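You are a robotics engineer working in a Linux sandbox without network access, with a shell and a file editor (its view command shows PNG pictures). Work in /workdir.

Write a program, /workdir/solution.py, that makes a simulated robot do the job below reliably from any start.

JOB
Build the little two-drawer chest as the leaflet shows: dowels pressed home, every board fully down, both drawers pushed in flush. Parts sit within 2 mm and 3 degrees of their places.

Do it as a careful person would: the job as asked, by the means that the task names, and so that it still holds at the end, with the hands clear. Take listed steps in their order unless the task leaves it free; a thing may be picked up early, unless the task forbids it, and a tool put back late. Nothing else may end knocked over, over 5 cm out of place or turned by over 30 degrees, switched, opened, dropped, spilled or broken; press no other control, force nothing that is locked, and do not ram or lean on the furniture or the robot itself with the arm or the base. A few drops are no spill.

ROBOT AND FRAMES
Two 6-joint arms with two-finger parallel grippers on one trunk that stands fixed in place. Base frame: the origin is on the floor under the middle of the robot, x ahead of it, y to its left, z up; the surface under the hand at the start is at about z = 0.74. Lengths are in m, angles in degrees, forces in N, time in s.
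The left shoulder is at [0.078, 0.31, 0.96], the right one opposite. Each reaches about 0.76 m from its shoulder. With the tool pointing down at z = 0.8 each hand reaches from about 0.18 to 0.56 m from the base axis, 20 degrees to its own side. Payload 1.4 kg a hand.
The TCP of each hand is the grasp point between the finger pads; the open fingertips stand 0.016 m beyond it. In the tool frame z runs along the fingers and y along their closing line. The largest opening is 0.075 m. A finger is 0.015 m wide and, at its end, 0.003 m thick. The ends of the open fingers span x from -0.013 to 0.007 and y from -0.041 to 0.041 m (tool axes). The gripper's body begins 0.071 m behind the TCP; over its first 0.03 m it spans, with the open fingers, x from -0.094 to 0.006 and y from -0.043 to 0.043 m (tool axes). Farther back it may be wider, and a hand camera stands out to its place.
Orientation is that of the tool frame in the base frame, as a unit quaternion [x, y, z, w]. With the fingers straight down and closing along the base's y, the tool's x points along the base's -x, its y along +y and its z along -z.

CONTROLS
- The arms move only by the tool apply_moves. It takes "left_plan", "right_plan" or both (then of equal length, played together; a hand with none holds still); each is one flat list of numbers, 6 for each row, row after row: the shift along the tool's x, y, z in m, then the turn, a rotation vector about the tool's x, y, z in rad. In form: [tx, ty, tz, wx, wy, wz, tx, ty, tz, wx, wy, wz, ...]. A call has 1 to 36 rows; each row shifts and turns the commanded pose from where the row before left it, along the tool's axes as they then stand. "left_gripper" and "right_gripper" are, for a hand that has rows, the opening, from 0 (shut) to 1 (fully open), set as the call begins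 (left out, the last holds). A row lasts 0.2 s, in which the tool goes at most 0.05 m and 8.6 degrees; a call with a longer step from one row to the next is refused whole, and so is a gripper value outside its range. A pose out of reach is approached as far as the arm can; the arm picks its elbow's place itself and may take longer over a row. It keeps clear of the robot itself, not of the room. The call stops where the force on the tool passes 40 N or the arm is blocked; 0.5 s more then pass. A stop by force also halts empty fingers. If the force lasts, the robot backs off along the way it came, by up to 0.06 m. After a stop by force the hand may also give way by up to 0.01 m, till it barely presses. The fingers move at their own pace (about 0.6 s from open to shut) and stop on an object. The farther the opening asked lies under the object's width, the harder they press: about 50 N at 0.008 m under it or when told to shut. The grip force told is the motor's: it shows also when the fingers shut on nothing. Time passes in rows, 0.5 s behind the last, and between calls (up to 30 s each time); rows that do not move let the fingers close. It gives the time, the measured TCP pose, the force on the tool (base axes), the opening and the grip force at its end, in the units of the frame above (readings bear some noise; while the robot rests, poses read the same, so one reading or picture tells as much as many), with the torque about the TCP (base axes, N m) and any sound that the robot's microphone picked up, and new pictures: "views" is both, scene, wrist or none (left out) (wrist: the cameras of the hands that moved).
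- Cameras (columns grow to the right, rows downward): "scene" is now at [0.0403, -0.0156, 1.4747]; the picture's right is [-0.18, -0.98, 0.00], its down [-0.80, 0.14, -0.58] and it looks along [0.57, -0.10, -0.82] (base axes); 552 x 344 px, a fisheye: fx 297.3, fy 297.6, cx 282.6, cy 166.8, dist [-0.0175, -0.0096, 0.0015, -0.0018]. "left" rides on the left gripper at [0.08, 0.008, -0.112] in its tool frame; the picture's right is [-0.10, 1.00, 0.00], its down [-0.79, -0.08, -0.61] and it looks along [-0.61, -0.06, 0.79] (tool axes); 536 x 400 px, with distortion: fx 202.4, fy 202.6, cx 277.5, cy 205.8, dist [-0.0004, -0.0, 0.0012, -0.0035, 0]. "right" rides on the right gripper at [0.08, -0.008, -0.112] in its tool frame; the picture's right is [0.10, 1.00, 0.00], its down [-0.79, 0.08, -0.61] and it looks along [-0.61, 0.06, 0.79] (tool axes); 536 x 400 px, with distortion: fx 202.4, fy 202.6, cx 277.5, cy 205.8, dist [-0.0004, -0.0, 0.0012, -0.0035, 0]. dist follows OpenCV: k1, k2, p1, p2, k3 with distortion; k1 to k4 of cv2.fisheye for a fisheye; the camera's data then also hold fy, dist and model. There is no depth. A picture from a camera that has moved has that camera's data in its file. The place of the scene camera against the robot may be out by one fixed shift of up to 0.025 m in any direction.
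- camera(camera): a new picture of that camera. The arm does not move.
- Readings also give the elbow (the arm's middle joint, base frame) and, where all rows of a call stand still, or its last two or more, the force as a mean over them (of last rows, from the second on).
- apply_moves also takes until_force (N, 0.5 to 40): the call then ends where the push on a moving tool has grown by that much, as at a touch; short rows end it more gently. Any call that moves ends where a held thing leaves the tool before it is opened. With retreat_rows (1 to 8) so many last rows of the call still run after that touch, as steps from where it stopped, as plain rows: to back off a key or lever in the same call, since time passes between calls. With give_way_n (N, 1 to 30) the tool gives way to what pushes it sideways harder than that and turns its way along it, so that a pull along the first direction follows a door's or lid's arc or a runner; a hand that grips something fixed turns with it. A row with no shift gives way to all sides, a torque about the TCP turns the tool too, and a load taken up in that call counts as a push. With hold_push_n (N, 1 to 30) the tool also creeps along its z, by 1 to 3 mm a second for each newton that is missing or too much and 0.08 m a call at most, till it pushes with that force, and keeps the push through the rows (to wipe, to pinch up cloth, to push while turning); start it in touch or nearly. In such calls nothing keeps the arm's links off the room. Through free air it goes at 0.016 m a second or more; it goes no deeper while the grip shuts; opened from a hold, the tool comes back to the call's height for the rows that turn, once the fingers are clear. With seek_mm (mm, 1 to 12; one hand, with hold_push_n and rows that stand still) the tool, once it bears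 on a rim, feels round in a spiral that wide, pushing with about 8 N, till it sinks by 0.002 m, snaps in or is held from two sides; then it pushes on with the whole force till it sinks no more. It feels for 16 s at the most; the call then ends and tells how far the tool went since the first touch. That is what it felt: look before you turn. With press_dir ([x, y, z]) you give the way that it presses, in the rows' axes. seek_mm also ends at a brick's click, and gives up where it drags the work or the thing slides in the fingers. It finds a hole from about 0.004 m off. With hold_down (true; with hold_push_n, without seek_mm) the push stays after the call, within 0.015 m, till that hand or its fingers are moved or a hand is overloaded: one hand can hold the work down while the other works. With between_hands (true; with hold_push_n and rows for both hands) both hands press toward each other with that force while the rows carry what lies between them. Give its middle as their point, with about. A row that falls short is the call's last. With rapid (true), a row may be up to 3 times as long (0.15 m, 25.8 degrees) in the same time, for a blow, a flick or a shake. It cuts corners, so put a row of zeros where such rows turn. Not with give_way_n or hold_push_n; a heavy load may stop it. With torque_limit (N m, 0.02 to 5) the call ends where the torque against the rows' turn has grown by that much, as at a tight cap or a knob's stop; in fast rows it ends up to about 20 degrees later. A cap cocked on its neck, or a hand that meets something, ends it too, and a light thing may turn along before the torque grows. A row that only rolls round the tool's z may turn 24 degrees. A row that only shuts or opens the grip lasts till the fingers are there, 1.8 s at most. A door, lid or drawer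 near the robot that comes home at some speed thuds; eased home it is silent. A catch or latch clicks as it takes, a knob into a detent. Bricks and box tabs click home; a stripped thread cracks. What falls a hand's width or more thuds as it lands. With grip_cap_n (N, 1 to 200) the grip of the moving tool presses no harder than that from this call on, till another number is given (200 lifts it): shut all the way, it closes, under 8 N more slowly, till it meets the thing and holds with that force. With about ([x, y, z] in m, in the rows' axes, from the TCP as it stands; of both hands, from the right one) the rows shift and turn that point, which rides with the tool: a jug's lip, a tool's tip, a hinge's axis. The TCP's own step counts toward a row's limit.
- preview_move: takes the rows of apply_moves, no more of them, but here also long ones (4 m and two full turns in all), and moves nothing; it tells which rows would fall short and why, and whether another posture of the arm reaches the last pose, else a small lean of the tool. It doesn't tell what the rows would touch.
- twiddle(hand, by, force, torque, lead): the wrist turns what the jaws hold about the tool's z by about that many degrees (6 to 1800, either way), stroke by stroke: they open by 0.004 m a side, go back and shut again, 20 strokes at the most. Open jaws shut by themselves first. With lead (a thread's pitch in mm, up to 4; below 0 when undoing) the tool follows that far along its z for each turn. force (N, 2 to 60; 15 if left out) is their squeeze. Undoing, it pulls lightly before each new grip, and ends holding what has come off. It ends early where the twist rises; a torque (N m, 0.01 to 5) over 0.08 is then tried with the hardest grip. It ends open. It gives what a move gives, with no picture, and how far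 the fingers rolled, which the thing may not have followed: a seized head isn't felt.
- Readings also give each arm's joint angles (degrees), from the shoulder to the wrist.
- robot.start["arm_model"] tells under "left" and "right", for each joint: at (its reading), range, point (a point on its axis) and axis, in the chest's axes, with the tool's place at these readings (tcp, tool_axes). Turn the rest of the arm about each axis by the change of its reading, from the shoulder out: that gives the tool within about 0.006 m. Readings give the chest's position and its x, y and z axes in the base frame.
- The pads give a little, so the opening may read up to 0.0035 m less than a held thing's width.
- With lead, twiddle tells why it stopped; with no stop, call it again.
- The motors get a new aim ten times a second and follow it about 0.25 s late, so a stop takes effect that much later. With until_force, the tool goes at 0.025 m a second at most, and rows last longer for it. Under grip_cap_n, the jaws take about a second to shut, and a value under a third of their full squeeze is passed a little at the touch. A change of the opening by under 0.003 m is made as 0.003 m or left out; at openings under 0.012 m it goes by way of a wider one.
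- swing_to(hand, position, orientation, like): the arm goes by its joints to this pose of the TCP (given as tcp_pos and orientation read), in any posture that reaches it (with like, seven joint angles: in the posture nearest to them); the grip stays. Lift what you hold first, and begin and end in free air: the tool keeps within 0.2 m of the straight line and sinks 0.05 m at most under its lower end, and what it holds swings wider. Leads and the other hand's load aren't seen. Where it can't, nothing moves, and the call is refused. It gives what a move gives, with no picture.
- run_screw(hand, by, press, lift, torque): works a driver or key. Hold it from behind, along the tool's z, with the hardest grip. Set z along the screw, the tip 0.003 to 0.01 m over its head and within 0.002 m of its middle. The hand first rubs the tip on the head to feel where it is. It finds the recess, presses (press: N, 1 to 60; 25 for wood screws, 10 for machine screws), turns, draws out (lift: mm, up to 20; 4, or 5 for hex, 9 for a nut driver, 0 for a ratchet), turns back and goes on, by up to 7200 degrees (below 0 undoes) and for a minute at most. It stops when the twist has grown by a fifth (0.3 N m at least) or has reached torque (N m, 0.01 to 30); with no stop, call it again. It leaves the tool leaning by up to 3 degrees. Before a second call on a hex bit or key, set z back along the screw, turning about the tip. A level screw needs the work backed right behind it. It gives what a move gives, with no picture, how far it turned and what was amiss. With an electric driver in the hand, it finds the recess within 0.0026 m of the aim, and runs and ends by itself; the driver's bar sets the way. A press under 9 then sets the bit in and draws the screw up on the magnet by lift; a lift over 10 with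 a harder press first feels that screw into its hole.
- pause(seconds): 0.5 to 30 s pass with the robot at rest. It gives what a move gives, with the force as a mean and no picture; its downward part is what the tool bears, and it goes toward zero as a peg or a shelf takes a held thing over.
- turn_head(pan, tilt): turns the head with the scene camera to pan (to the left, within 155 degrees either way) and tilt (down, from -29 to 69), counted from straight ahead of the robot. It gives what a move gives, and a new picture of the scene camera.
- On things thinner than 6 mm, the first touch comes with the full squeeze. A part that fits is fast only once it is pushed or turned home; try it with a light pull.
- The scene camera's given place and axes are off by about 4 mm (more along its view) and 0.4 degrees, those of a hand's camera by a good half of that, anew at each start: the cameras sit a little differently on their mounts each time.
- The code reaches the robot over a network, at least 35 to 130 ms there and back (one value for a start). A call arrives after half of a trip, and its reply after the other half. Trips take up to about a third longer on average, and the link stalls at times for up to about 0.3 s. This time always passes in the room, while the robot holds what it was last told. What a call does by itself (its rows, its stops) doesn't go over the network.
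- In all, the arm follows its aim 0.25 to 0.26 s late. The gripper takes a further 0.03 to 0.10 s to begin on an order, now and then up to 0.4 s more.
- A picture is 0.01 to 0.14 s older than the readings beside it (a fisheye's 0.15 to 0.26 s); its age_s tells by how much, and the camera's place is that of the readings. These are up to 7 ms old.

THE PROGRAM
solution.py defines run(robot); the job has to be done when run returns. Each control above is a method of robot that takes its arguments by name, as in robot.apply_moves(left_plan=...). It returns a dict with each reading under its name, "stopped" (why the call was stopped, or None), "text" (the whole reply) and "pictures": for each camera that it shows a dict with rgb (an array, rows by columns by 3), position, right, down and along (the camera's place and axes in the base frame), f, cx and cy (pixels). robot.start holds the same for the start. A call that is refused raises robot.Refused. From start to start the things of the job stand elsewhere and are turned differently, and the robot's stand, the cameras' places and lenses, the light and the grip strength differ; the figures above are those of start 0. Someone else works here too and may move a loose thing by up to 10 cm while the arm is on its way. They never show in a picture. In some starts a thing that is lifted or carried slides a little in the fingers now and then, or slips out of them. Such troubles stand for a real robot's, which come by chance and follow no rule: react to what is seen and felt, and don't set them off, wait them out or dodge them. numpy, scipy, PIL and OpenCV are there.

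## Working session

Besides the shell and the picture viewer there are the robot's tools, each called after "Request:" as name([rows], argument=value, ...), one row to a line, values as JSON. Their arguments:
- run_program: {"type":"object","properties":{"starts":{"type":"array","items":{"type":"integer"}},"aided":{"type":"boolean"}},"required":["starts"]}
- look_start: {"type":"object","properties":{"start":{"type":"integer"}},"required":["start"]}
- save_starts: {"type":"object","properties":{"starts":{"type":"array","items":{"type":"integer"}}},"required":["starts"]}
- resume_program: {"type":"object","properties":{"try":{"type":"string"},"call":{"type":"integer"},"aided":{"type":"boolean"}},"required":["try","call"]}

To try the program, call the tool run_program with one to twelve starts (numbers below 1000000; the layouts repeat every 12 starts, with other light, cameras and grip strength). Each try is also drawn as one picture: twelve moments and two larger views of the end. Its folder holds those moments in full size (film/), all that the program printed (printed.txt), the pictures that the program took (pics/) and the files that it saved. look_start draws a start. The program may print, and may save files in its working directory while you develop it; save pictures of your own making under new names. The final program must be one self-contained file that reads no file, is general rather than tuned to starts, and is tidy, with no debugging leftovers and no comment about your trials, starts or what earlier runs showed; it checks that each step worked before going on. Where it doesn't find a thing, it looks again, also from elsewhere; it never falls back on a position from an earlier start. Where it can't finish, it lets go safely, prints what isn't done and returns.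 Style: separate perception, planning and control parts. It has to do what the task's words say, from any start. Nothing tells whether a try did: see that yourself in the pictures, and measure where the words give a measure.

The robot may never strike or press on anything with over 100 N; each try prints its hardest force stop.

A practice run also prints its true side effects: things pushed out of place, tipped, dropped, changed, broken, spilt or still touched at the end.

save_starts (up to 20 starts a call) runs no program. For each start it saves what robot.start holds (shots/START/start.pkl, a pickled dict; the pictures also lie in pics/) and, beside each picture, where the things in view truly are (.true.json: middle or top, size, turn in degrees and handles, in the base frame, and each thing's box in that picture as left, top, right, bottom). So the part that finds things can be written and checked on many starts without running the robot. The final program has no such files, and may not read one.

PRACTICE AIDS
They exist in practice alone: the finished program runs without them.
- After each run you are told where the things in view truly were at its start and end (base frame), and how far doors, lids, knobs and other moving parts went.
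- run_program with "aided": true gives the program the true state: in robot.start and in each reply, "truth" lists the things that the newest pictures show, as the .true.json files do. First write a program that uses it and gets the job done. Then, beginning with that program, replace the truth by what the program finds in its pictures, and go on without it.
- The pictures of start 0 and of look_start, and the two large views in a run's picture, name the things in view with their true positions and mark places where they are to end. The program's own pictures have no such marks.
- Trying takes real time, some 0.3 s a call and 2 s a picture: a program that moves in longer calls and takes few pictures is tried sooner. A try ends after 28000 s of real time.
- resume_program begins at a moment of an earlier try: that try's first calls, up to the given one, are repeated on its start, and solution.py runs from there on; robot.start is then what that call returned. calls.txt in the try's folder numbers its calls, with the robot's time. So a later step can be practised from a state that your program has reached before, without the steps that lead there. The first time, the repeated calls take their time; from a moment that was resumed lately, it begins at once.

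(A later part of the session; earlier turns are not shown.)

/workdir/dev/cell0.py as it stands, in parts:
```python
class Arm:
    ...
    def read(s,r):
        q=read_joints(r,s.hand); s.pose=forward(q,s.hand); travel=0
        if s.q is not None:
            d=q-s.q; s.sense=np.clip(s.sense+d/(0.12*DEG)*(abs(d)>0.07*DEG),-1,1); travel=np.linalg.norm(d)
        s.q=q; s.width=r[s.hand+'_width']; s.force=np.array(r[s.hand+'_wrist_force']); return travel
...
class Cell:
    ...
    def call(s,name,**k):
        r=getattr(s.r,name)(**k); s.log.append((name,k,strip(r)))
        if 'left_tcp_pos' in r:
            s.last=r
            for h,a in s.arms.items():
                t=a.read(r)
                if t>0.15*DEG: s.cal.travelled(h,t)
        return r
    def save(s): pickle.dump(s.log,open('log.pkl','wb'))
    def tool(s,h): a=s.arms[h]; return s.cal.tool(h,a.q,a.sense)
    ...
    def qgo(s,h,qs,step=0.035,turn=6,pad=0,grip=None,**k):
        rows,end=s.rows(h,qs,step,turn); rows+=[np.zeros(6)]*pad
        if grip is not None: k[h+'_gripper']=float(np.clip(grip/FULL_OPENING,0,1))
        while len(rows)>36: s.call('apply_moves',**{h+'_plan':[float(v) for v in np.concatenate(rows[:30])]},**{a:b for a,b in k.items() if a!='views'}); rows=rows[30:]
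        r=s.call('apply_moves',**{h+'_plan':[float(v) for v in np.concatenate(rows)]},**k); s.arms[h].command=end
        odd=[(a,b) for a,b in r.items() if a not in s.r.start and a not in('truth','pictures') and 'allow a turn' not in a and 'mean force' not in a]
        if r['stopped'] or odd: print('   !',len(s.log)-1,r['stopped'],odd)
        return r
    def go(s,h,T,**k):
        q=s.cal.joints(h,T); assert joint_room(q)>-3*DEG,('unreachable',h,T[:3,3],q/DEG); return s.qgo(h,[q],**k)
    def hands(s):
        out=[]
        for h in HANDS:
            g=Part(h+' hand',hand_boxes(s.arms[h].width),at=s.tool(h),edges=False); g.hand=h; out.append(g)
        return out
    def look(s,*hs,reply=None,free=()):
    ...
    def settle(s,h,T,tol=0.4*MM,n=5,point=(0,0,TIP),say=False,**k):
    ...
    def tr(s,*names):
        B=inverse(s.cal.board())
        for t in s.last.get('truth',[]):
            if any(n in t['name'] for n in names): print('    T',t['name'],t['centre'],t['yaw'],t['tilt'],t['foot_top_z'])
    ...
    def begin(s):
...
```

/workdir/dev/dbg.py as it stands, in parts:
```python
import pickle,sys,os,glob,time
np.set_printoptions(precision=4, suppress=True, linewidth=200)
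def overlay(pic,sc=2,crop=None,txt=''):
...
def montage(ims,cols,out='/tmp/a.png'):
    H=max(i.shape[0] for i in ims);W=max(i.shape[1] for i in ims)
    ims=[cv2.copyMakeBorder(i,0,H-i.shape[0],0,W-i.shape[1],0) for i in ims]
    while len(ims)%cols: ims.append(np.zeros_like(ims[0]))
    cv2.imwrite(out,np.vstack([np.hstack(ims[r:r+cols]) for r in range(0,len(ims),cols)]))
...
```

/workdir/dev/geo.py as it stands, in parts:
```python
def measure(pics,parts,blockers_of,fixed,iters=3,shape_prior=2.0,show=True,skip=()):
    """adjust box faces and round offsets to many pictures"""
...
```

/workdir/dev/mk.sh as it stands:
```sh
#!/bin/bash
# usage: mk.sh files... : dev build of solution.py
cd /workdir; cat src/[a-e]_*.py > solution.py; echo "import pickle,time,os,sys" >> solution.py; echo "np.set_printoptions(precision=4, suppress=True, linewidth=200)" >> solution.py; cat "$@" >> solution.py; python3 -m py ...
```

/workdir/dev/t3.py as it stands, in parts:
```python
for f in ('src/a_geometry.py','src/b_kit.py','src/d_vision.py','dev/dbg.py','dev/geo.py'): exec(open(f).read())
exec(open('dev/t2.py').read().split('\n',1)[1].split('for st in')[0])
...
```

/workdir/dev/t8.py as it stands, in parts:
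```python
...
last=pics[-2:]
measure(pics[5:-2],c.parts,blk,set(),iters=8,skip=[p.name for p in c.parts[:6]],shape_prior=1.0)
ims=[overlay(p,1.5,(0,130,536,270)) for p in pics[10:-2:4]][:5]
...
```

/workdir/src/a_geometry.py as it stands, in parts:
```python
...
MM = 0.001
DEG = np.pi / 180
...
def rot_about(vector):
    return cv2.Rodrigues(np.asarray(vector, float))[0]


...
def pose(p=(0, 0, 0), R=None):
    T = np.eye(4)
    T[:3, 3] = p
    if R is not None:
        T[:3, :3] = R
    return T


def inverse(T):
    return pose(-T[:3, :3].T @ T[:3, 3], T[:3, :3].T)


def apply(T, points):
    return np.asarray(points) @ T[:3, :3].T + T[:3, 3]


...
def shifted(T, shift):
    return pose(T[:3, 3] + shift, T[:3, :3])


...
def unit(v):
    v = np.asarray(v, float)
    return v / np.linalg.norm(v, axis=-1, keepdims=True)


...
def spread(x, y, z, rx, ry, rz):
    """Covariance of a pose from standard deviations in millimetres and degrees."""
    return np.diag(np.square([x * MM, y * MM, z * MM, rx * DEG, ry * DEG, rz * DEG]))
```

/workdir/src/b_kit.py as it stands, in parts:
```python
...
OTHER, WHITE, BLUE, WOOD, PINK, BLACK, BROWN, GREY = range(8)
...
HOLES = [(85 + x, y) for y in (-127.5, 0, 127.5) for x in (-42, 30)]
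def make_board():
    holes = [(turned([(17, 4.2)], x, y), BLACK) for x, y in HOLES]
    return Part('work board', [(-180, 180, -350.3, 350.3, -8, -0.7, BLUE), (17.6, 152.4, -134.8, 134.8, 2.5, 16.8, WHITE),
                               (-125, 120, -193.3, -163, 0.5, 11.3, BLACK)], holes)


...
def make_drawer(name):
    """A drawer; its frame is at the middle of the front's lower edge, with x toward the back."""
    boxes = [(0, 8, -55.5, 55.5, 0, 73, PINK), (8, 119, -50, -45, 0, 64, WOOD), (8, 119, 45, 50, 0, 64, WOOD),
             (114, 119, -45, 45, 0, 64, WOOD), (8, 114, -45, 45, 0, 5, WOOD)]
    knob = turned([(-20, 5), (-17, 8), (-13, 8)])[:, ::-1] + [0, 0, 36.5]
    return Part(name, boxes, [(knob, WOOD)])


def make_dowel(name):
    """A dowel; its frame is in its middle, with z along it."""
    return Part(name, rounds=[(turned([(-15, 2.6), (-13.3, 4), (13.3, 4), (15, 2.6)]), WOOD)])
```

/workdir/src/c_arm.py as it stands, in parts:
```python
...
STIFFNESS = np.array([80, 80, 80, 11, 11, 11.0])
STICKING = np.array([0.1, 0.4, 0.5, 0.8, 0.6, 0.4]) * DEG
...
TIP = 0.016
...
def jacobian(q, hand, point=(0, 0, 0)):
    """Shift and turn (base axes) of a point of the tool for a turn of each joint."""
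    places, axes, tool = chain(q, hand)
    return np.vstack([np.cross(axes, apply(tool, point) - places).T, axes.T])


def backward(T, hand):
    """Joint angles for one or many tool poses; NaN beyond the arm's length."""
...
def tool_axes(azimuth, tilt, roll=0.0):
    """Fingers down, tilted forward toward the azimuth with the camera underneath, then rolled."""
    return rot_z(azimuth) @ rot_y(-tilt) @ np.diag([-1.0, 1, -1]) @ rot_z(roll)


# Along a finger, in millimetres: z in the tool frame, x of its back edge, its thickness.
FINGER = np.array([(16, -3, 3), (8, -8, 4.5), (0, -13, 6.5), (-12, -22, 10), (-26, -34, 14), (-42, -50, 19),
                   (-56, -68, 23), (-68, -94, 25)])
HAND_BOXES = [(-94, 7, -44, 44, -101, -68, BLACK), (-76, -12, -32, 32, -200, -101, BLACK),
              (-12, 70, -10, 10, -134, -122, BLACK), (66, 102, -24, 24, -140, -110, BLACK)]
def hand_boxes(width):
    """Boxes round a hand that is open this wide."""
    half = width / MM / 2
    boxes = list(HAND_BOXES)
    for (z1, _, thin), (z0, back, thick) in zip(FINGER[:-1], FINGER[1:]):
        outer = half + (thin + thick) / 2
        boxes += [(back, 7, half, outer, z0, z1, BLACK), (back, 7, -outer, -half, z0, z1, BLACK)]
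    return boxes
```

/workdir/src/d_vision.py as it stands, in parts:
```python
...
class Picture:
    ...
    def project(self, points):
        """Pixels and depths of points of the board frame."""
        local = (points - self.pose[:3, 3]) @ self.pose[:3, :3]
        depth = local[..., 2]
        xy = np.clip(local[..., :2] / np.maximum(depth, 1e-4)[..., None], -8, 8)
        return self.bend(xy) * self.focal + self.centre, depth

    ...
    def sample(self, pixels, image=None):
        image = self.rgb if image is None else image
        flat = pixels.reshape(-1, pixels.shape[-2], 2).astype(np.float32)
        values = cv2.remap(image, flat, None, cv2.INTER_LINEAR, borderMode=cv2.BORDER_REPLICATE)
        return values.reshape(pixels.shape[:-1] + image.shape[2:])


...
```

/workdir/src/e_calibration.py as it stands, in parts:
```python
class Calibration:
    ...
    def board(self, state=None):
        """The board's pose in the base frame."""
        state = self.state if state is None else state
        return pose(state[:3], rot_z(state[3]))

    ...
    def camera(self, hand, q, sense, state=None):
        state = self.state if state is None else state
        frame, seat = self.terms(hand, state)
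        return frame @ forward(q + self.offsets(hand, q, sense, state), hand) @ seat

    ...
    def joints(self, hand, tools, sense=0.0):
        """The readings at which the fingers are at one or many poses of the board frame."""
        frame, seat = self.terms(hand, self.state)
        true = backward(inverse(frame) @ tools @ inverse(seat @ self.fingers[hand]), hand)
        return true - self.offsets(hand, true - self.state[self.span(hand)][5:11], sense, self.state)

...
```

View /tmp/a.png

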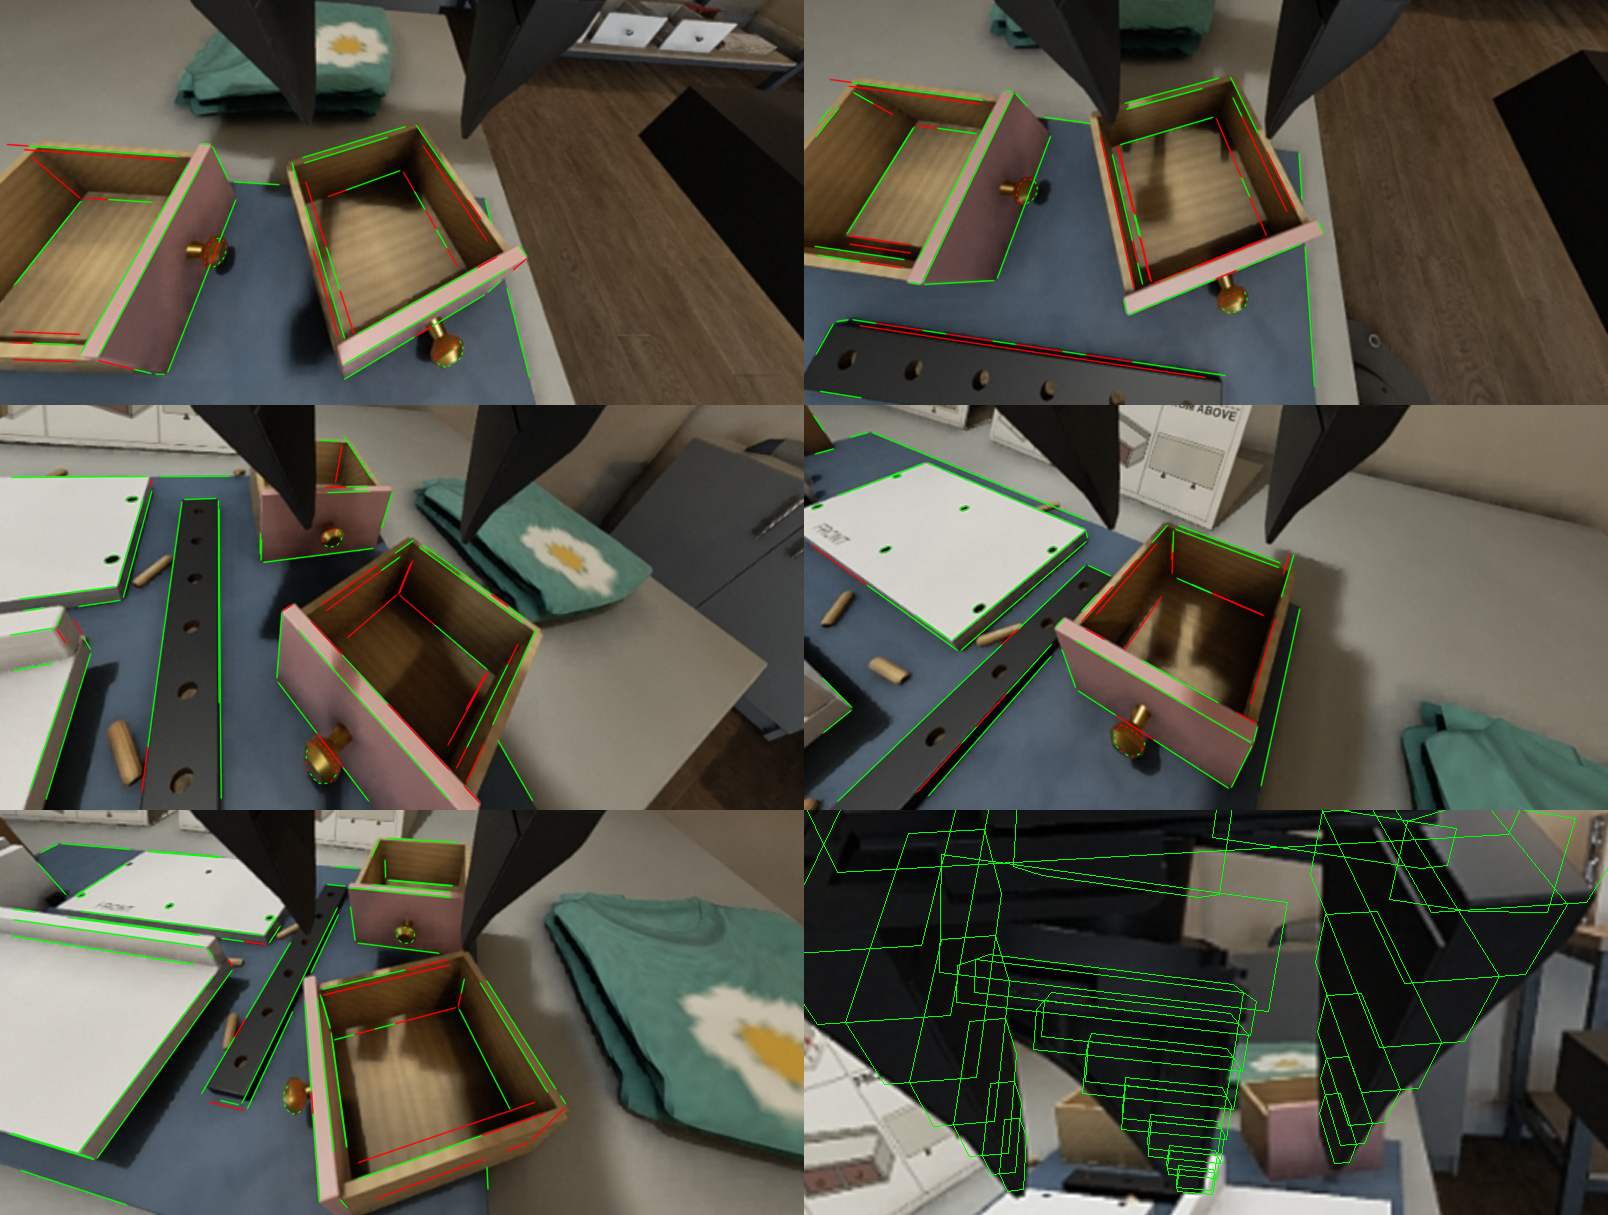

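```bash
cd /workdir; python3 - <<'E'
s=open('src/b_kit.py').read()
s=s.replace('(-125, 120, -193.3','(-120, 120, -193.3')
a=s.index("    boxes = [(0, 8, -55.5"); b=s.index("    knob = turned")
s=s[:a]+"""    boxes = [(0, 7.8, -55.2, 55.2, 0.5, 73, PINK), (7.8, 119, -50.3, -44.8, 0, 63, WOOD),
             (7.8, 119, 44.8, 50.3, 0, 63, WOOD), (114, 119, -44.8, 44.8, 0, 63, WOOD), (7.8, 114, -44.8, 44.8, 0, 4.5, WOOD)]
"""+s[b:]
open('src/b_kit.py','w').write(s)
s=open('dev/t8.py').read().split('measure(')[0]+'''
def rect(p,T,plane,off=0):
    a,b=np.meshgrid(np.arange(-125,115,0.33),np.arange(-215,35,0.33))
    X=np.stack([a,0*a+off,b] if plane=='xz' else [0*a+off,a,b],-1)*MM
    im=p.sample(p.project(apply(T,X))[0]); im=(255*(im/255)**0.55).astype(np.uint8)[...,::-1].copy()
    for v in range(-120,115,20): cv2.line(im,(int((v+125)/0.33),0),(int((v+125)/0.33),800),(0,200,0),1); cv2.putText(im,str(v),(int((v+125)/0.33)+2,12),0,0.4,(0,255,255))
    for v in range(-200,35,20): cv2.line(im,(0,int((v+215)/0.33)),(800,int((v+215)/0.33)),(0,200,0),1); cv2.putText(im,str(v),(0,int((v+215)/0.33)-2),0,0.4,(0,255,255))
    return im
p=last[1]; print(apply(inverse(p.hands[1].pose),p.pose[:3,3]))
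montage([rect(p,p.hands[1].pose,'xz')[330:,:520]],1)
'''
open('dev/t9.py','w').write(s)
E
OMP_NUM_THREADS=1 python3 dev/t9.py
```

```text
[-0.0399  0.2319 -0.0948]
```

View /tmp/a.png

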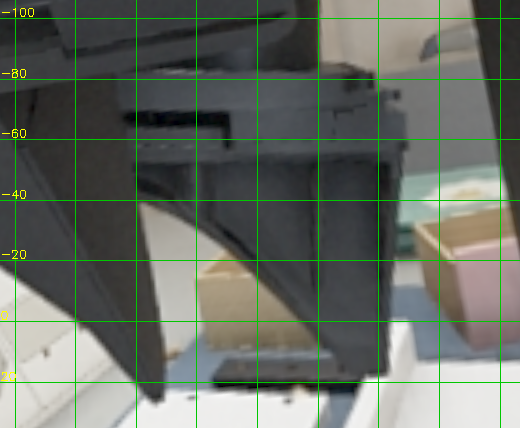

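```bash
cd /workdir; python3 - <<'E'
s=open('src/c_arm.py').read()
a=s.index("FINGER = np.array"); b=s.index("HAND_BOXES")
s=s[:a]+"""FINGER = np.array([(16, -13, 3), (8, -18, 4.5), (0, -25, 6.5), (-10, -33, 9.5), (-20, -43, 12.5), (-32, -59, 16),
                   (-42, -80, 19), (-54, -94, 23), (-68, -94, 25)])
"""+s[b:]
s=s.replace("outer = half + (thin + thick) / 2\n        boxes += [(back, 7, half, outer, z0, z1, BLACK), (back, 7, -outer, -half, z0, z1, BLACK)]","outer, edge = half + (thin + thick) / 2, (front + back) / 2\n        boxes += [(edge, 5, half, outer, z0, z1, BLACK), (edge, 5, -outer, -half, z0, z1, BLACK)]").replace("for (z1, _, thin)","for (z1, front, thin)")
open('src/c_arm.py','w').write(s)
E
cat >> dev/cell0.py <<'E'
    def push(s,h,T,F,point=(0,0,TIP),**k):
        q=s.cal.joints(h,T); J=jacobian(q,h,point)[:3]; F=s.cal.board()[:3,:3]@np.array(F,float)
        return s.qgo(h,[q+J.T@F/STIFFNESS],**k)
    def felt(s,h,point=(0,0,TIP)):
        a=s.arms[h]; J=jacobian(a.q,h,point)[:3]; tau=(backward(a.command,h)-a.q)*STIFFNESS; w=1/(STICKING*STIFFNESS+0.02)
        return np.linalg.lstsq(J.T*w[:,None],tau*w,rcond=None)[0]
    def resync(s,h,T=None):
        a=s.arms[h]; a.command=a.pose if T is None else T
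        return s.call('swing_to',hand=h,position=[float(v) for v in a.command[:3,3]],orientation=[float(v) for v in Rotation.from_matrix(a.command[:3,:3]).as_quat()])
    def shot(s,name,crop=(170,130,200,150),sc=3):
        ims=[overlay(p,sc,crop,name) for p in s.pics]; s.ims=getattr(s,'ims',[])+ims
E
sed -i 's/^import pickle,sys,os,glob,time/import pickle,sys,os,glob,time/' dev/dbg.py
cat > dev/x4.py <<'E'
def run(robot):
    c=Cell(robot); c.verbose=False; h='right'; a=c.arms[h]
    try:
        c.begin()
        d=make_dowel('d'); d.pose=pose([-0.06,-0.178,0.017]); d.cov=spread(1,1,3,3,3,1); c.parts.append(d)
        R=tool_axes(10*DEG,20*DEG); top=np.array([0,0,9.])*MM
        def tool_at(p): return pose(p-R@top,R)      # dowel's top end 9 mm along the tool
        c.go(h,shifted(tool_at(np.array([-0.06,-0.178,0.032])),[0,0,0.1]),grip=0.022)
        c.go(h,shifted(tool_at(np.array([-0.06,-0.178,0.032])),[0,0,0.02]),pad=1); c.look(h,free=[d]); c.shot('over'); print(c.q['d'],d.pose[:3,3],d.pose[:3,2])
        T=pose(apply(d.pose,[0,0,0.015])-R@np.array([-3,0,7])*MM,R); c.settle(h,T,tol=1*MM,n=3,say=True)
        r=c.qgo(h,[backward(a.command,h)],pad=4,grip=0); print('w',a.width,r['right_grasp_force'])
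        d.hand=h; d.grip=inverse(c.cal.camera(h,a.q,a.sense))@d.pose; d.cov=spread(1,1,1,2,2,1); c.look(h,free=[d]); c.shot('grip')
        G=c.cal.fingers[h]; hold=lambda:inverse(G)@d.grip
        c.go(h,shifted(T,[0,0,0.07]),step=0.01)
        hole=np.array([*HOLES[0],17])*MM
        def tool_for(p):
            H=hold(); Rt=rot_about(np.cross(R@H[:3,2],[0,0,1]))@R; return pose(p-Rt@apply(H,[0,0,-0.015]),Rt)
        c.go(h,tool_for(hole+[0,0,0.06])); c.go(h,tool_for(hole+[0,0,0.008]),step=0.01,pad=1)
        d.cov=spread(.7,.7,.7,2,2,1); c.look(h,free=[d]); c.shot('hover'); tip=lambda:((apply(c.tool(h)@hold(),[0,0,-0.015])-hole)*1e3).round(1); print('hover',tip(),c.q['d']); c.tr('dowel')
        pt=apply(hold(),[0,0,-0.015])
        for F in ([0,0,-3],):
            r=c.push(h,tool_for(hole+[-0.004,0,0]),F,pt,step=0.004,pad=1); print('land',tip(),c.felt(h,pt).round(1),a.force)
        d.cov=spread(.7,.7,.7,2,2,1); c.look(h,free=[d]); c.shot('land'); print(tip())
        for i in range(6):
            e=tip()[:2]
            if tip()[2]<-1.5: break
            r=c.push(h,tool_for(hole),np.r_[-unit(e)*(1+0.5*i),-4],pt,step=0.003,pad=1); print('drag',tip(),c.felt(h,pt).round(1),a.force)
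        d.cov=spread(.7,.7,.7,2,2,1); c.look(h,free=[d]); c.shot('in'); print(tip())
        for F in (8,12,16,22,28,32):
            r=c.push(h,tool_for(hole+[0,0,tip()[2]*MM]),[0,0,-F],pt,step=0.004,pad=2); print('press',F,tip(),c.felt(h,pt).round(1),a.force,r.get('sound'))
        d.cov=spread(.7,.7,2,2,2,1); c.look(h,free=[d]); c.shot('home'); print(tip())
        r=c.push(h,c.tool(h),[0,0,6],pt,step=0.004,pad=2); print('pull',tip(),c.felt(h,pt).round(1),a.force)
        c.push(h,c.tool(h),[0,0,0],pt); c.qgo(h,[backward(a.command,h)],pad=3,grip=0.02); d.hand=None
        c.go(h,shifted(c.tool(h),[0,0,0.03]),pad=1,views='both'); d.cov=spread(.3,.3,2,1,1,1); c.look(h,free=[d]); c.shot('end'); print(d.pose[:3,3],d.pose[:3,2]); c.tr('dowel')
    finally: c.save(); montage(c.ims,3,'m.png')
E
dev/mk.sh dev/dbg.py dev/cell0.py dev/x4.py
```

```text
(no output)
```

Request:
run_program(starts=[10], aided=true)

```text
start 10: the program ran to its end; ended at 94 s after 44 calls; force stops 3, the hardest at 42 N; side effects: none; picture: runs/014_start10/film.png
truly, at the start (base frame, m): chest plinth middle [0.585, -0.05, 0.757], turned -90.0 degrees; chest side middle [0.5, 0.229, 0.791], turned -90.0 degrees; chest partition middle [0.493, 0.135, 0.791], turned -90.0 degrees; chest side middle [0.5, 0.182, 0.791], turned -90.0 degrees; hardboard back middle [0.5, 0.272, 0.786], turned 0.0 degrees; chest top middle [0.4, -0.05, 0.794], turned -90.0 degrees; trinket drawer middle [0.397, -0.354, 0.785], turned -157.0 degrees; trinket drawer middle [0.687, -0.346, 0.785], turned -104.0 degrees; fluted dowel middle [0.416, -0.201, 0.753], turned -71.0 degrees; fluted dowel middle [0.44, -0.228, 0.767], turned -90.0 degrees; fluted dowel middle [0.557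, -0.292, 0.753], turned -79.0 degrees; fluted dowel middle [0.707, -0.133, 0.744], turned -21.0 degrees; purple t-shirt middle [0.529, 0.457, 0.773], its own corners (two of the hem, then the upper outer ends) [[0.551, 0.401, 0.741], [0.504, 0.451, 0.741], [0.54, 0.563, 0.744], [0.565, 0.485, 0.741]], the middle of its top edge [0.559, 0.47, 0.802], 18% lying open; folded teal t-shirt middle [0.51, -0.583, 0.771], turned -89.0 degrees; folded teal t-shirt middle [0.518, -0.578, 0.75], turned -91.0 degrees
truly, at the end (base frame, m): chest plinth middle [0.585, -0.05, 0.757], turned -90.0 degrees; chest side middle [0.5, 0.229, 0.791], turned -90.0 degrees; chest partition middle [0.494, 0.135, 0.791], turned -90.0 degrees; chest side middle [0.5, 0.182, 0.791], turned -90.0 degrees; hardboard back middle [0.5, 0.272, 0.786], turned 0.0 degrees; chest top middle [0.4, -0.05, 0.794], turned -90.0 degrees; trinket drawer middle [0.397, -0.354, 0.785], turned -157.0 degrees; trinket drawer middle [0.687, -0.346, 0.785], turned -104.0 degrees; fluted dowel middle [0.497, -0.062, 0.753], turned -11.0 degrees; fluted dowel middle [0.498, -0.277, 0.753], turned -57.0 degrees; fluted dowel middle [0.557, -0.292, 0.753], turned -79.0 degrees; purple t-shirt middle [0.529, 0.457, 0.773], its own corners (two of the hem, then the upper outer ends) [[0.551, 0.401, 0.741], [0.504, 0.451, 0.741], [0.54, 0.563, 0.744], [0.565, 0.485, 0.741]], the middle of its top edge [0.559, 0.47, 0.802], 18% lying open
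ld thing left the tool; the commanded pose is now the measured one [('stopped in row 4 (right hand)', 'the held thing left the tool; the commanded pose is now the measured one')]
drag [-5.6 -3.4 -9.7] [ 0.4  0.2 -0.9] [-0.6  0.8  1.5]
[ -6.4  -1.8 -10.8]
press 8 [-13.7  -3.4 -21.7] [ 0.3 -0.2 -5.6] [-1.6  0.3 24. ] None
   ! 33 stopped in row 8 (right hand): the force on the tool passed its limit at 41 N (the readings are from after the stop); the commanded pose is now the measured one [('stops so far', '1, the hardest at 41 N'), ('stopped in row 8 (right hand)', 'the force on the tool passed its limit at 41 N (the readings are from after the stop); the commanded pose is now the measured one')]
press 12 [-13.   -3.6 -21.7] [  1.6   0.2 -14.5] [-1.7 -0.1 16.9] None
   ! 34 None [('stops so far', '1, the hardest at 41 N')]
press 16 [-17.2  -5.1 -27.2] [  0.9   0.1 -16.5] [-0.3 -0.3 28.4] None
   ! 35 stopped in row 5 (right hand): the force on the tool passed its limit at 40 N (the readings are from after the stop); the commanded pose is now the measured one [('stops so far', '2, the hardest at 41 N'), ('stopped in row 5 (right hand)', 'the force on the tool passed its limit at 40 N (the readings are from after the stop); the commanded pose is now the measured one')]
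press 22 [-12.5  -3.7 -21.3] [  2.2   0.1 -27. ] [-1.2  0.4 17. ] None
   ! 36 None [('stops so far', '2, the hardest at 41 N')]
press 28 [-17.4  -4.6 -27. ] [  0.5  -0.7 -28.7] [ 0.   0.5 28.7] None
   ! 37 stopped in row 6 (right hand): the force on the tool passed its limit at 42 N (the readings are from after the stop); the commanded pose is now the measured one [('stops so far', '3, the hardest at 42 N'), ('stopped in row 6 (right hand)', 'the force on the tool passed its limit at 42 N (the readings are from after the stop); the commanded pose is now the measured one')]
press 32 [-12.1  -4.2 -21.4] [  1.9  -0.3 -36.7] [-2.3 -0.5 16.8] None
[-10.8  -3.2 -18.1]
   ! 40 None [('stops so far', '3, the hardest at 42 N')]
pull [ 63.2  18.2 130.8] [ 15.5   3.3 -31.1] [ 0.   0.2 -1.7]
   ! 41 None [('stops so far', '3, the hardest at 42 N')]
   ! 42 None [('stops so far', '3, the hardest at 42 N')]
   ! 43 None [('stops so far', '3, the hardest at 42 N')]
[ 0.0326 -0.1304  0.014 ] [0.0291 0.0257 0.9992]
    T fluted dowel [0.497, -0.062, 0.753] -11.0 90 [0.747, 0.759]
    T fluted dowel [0.498, -0.277, 0.753] -57.0 90 [0.748, 0.758]
    T fluted dowel [0.557, -0.292, 0.753] -79.0 90 [0.748, 0.758]
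```

```bash
cd /workdir; ls; ls src dev runs; wc -l src/*.py dev/cell0.py dev/dbg.py dev/x4.py
```

```text
__pycache__
dev
pics
runs
shots
solution.py
src
start0
tmp
dev:
bot1.py
cal1.py
cal2.py
cal3.py
cell0.py
crop.py
dbg.py
e1.py
e2.py
e3.py
e4.py
e5.py
e6.py
e7.py
fitkin.py
fr.py
geo.py
kin.py
lib0.py
mk.sh
mont.py
t1.py
t2.py
t3.py
t4.py
t5.py
t6.py
t7.py
t8.py
t9.py
x1.py
x2.py
x3.py
x4.py

runs:
002_start3
003_start0
004_start0
005_start0
006_start0
007_start0
008_start0
009_start1
009_start15
009_start3
010_start0
010_start1
010_start10
010_start11
010_start2
010_start3
010_start4
010_start5
010_start6
010_start7
010_start8
010_start9
011_start0
012_start0
013_start6
014_start10

src:
a_geometry.py
b_kit.py
c_arm.py
d_vision.py
e_calibration.py
   94 src/a_geometry.py
   63 src/b_kit.py
   98 src/c_arm.py
  324 src/d_vision.py
  133 src/e_calibration.py
  107 dev/cell0.py
   34 dev/dbg.py
   35 dev/x4.py
  888 total
```

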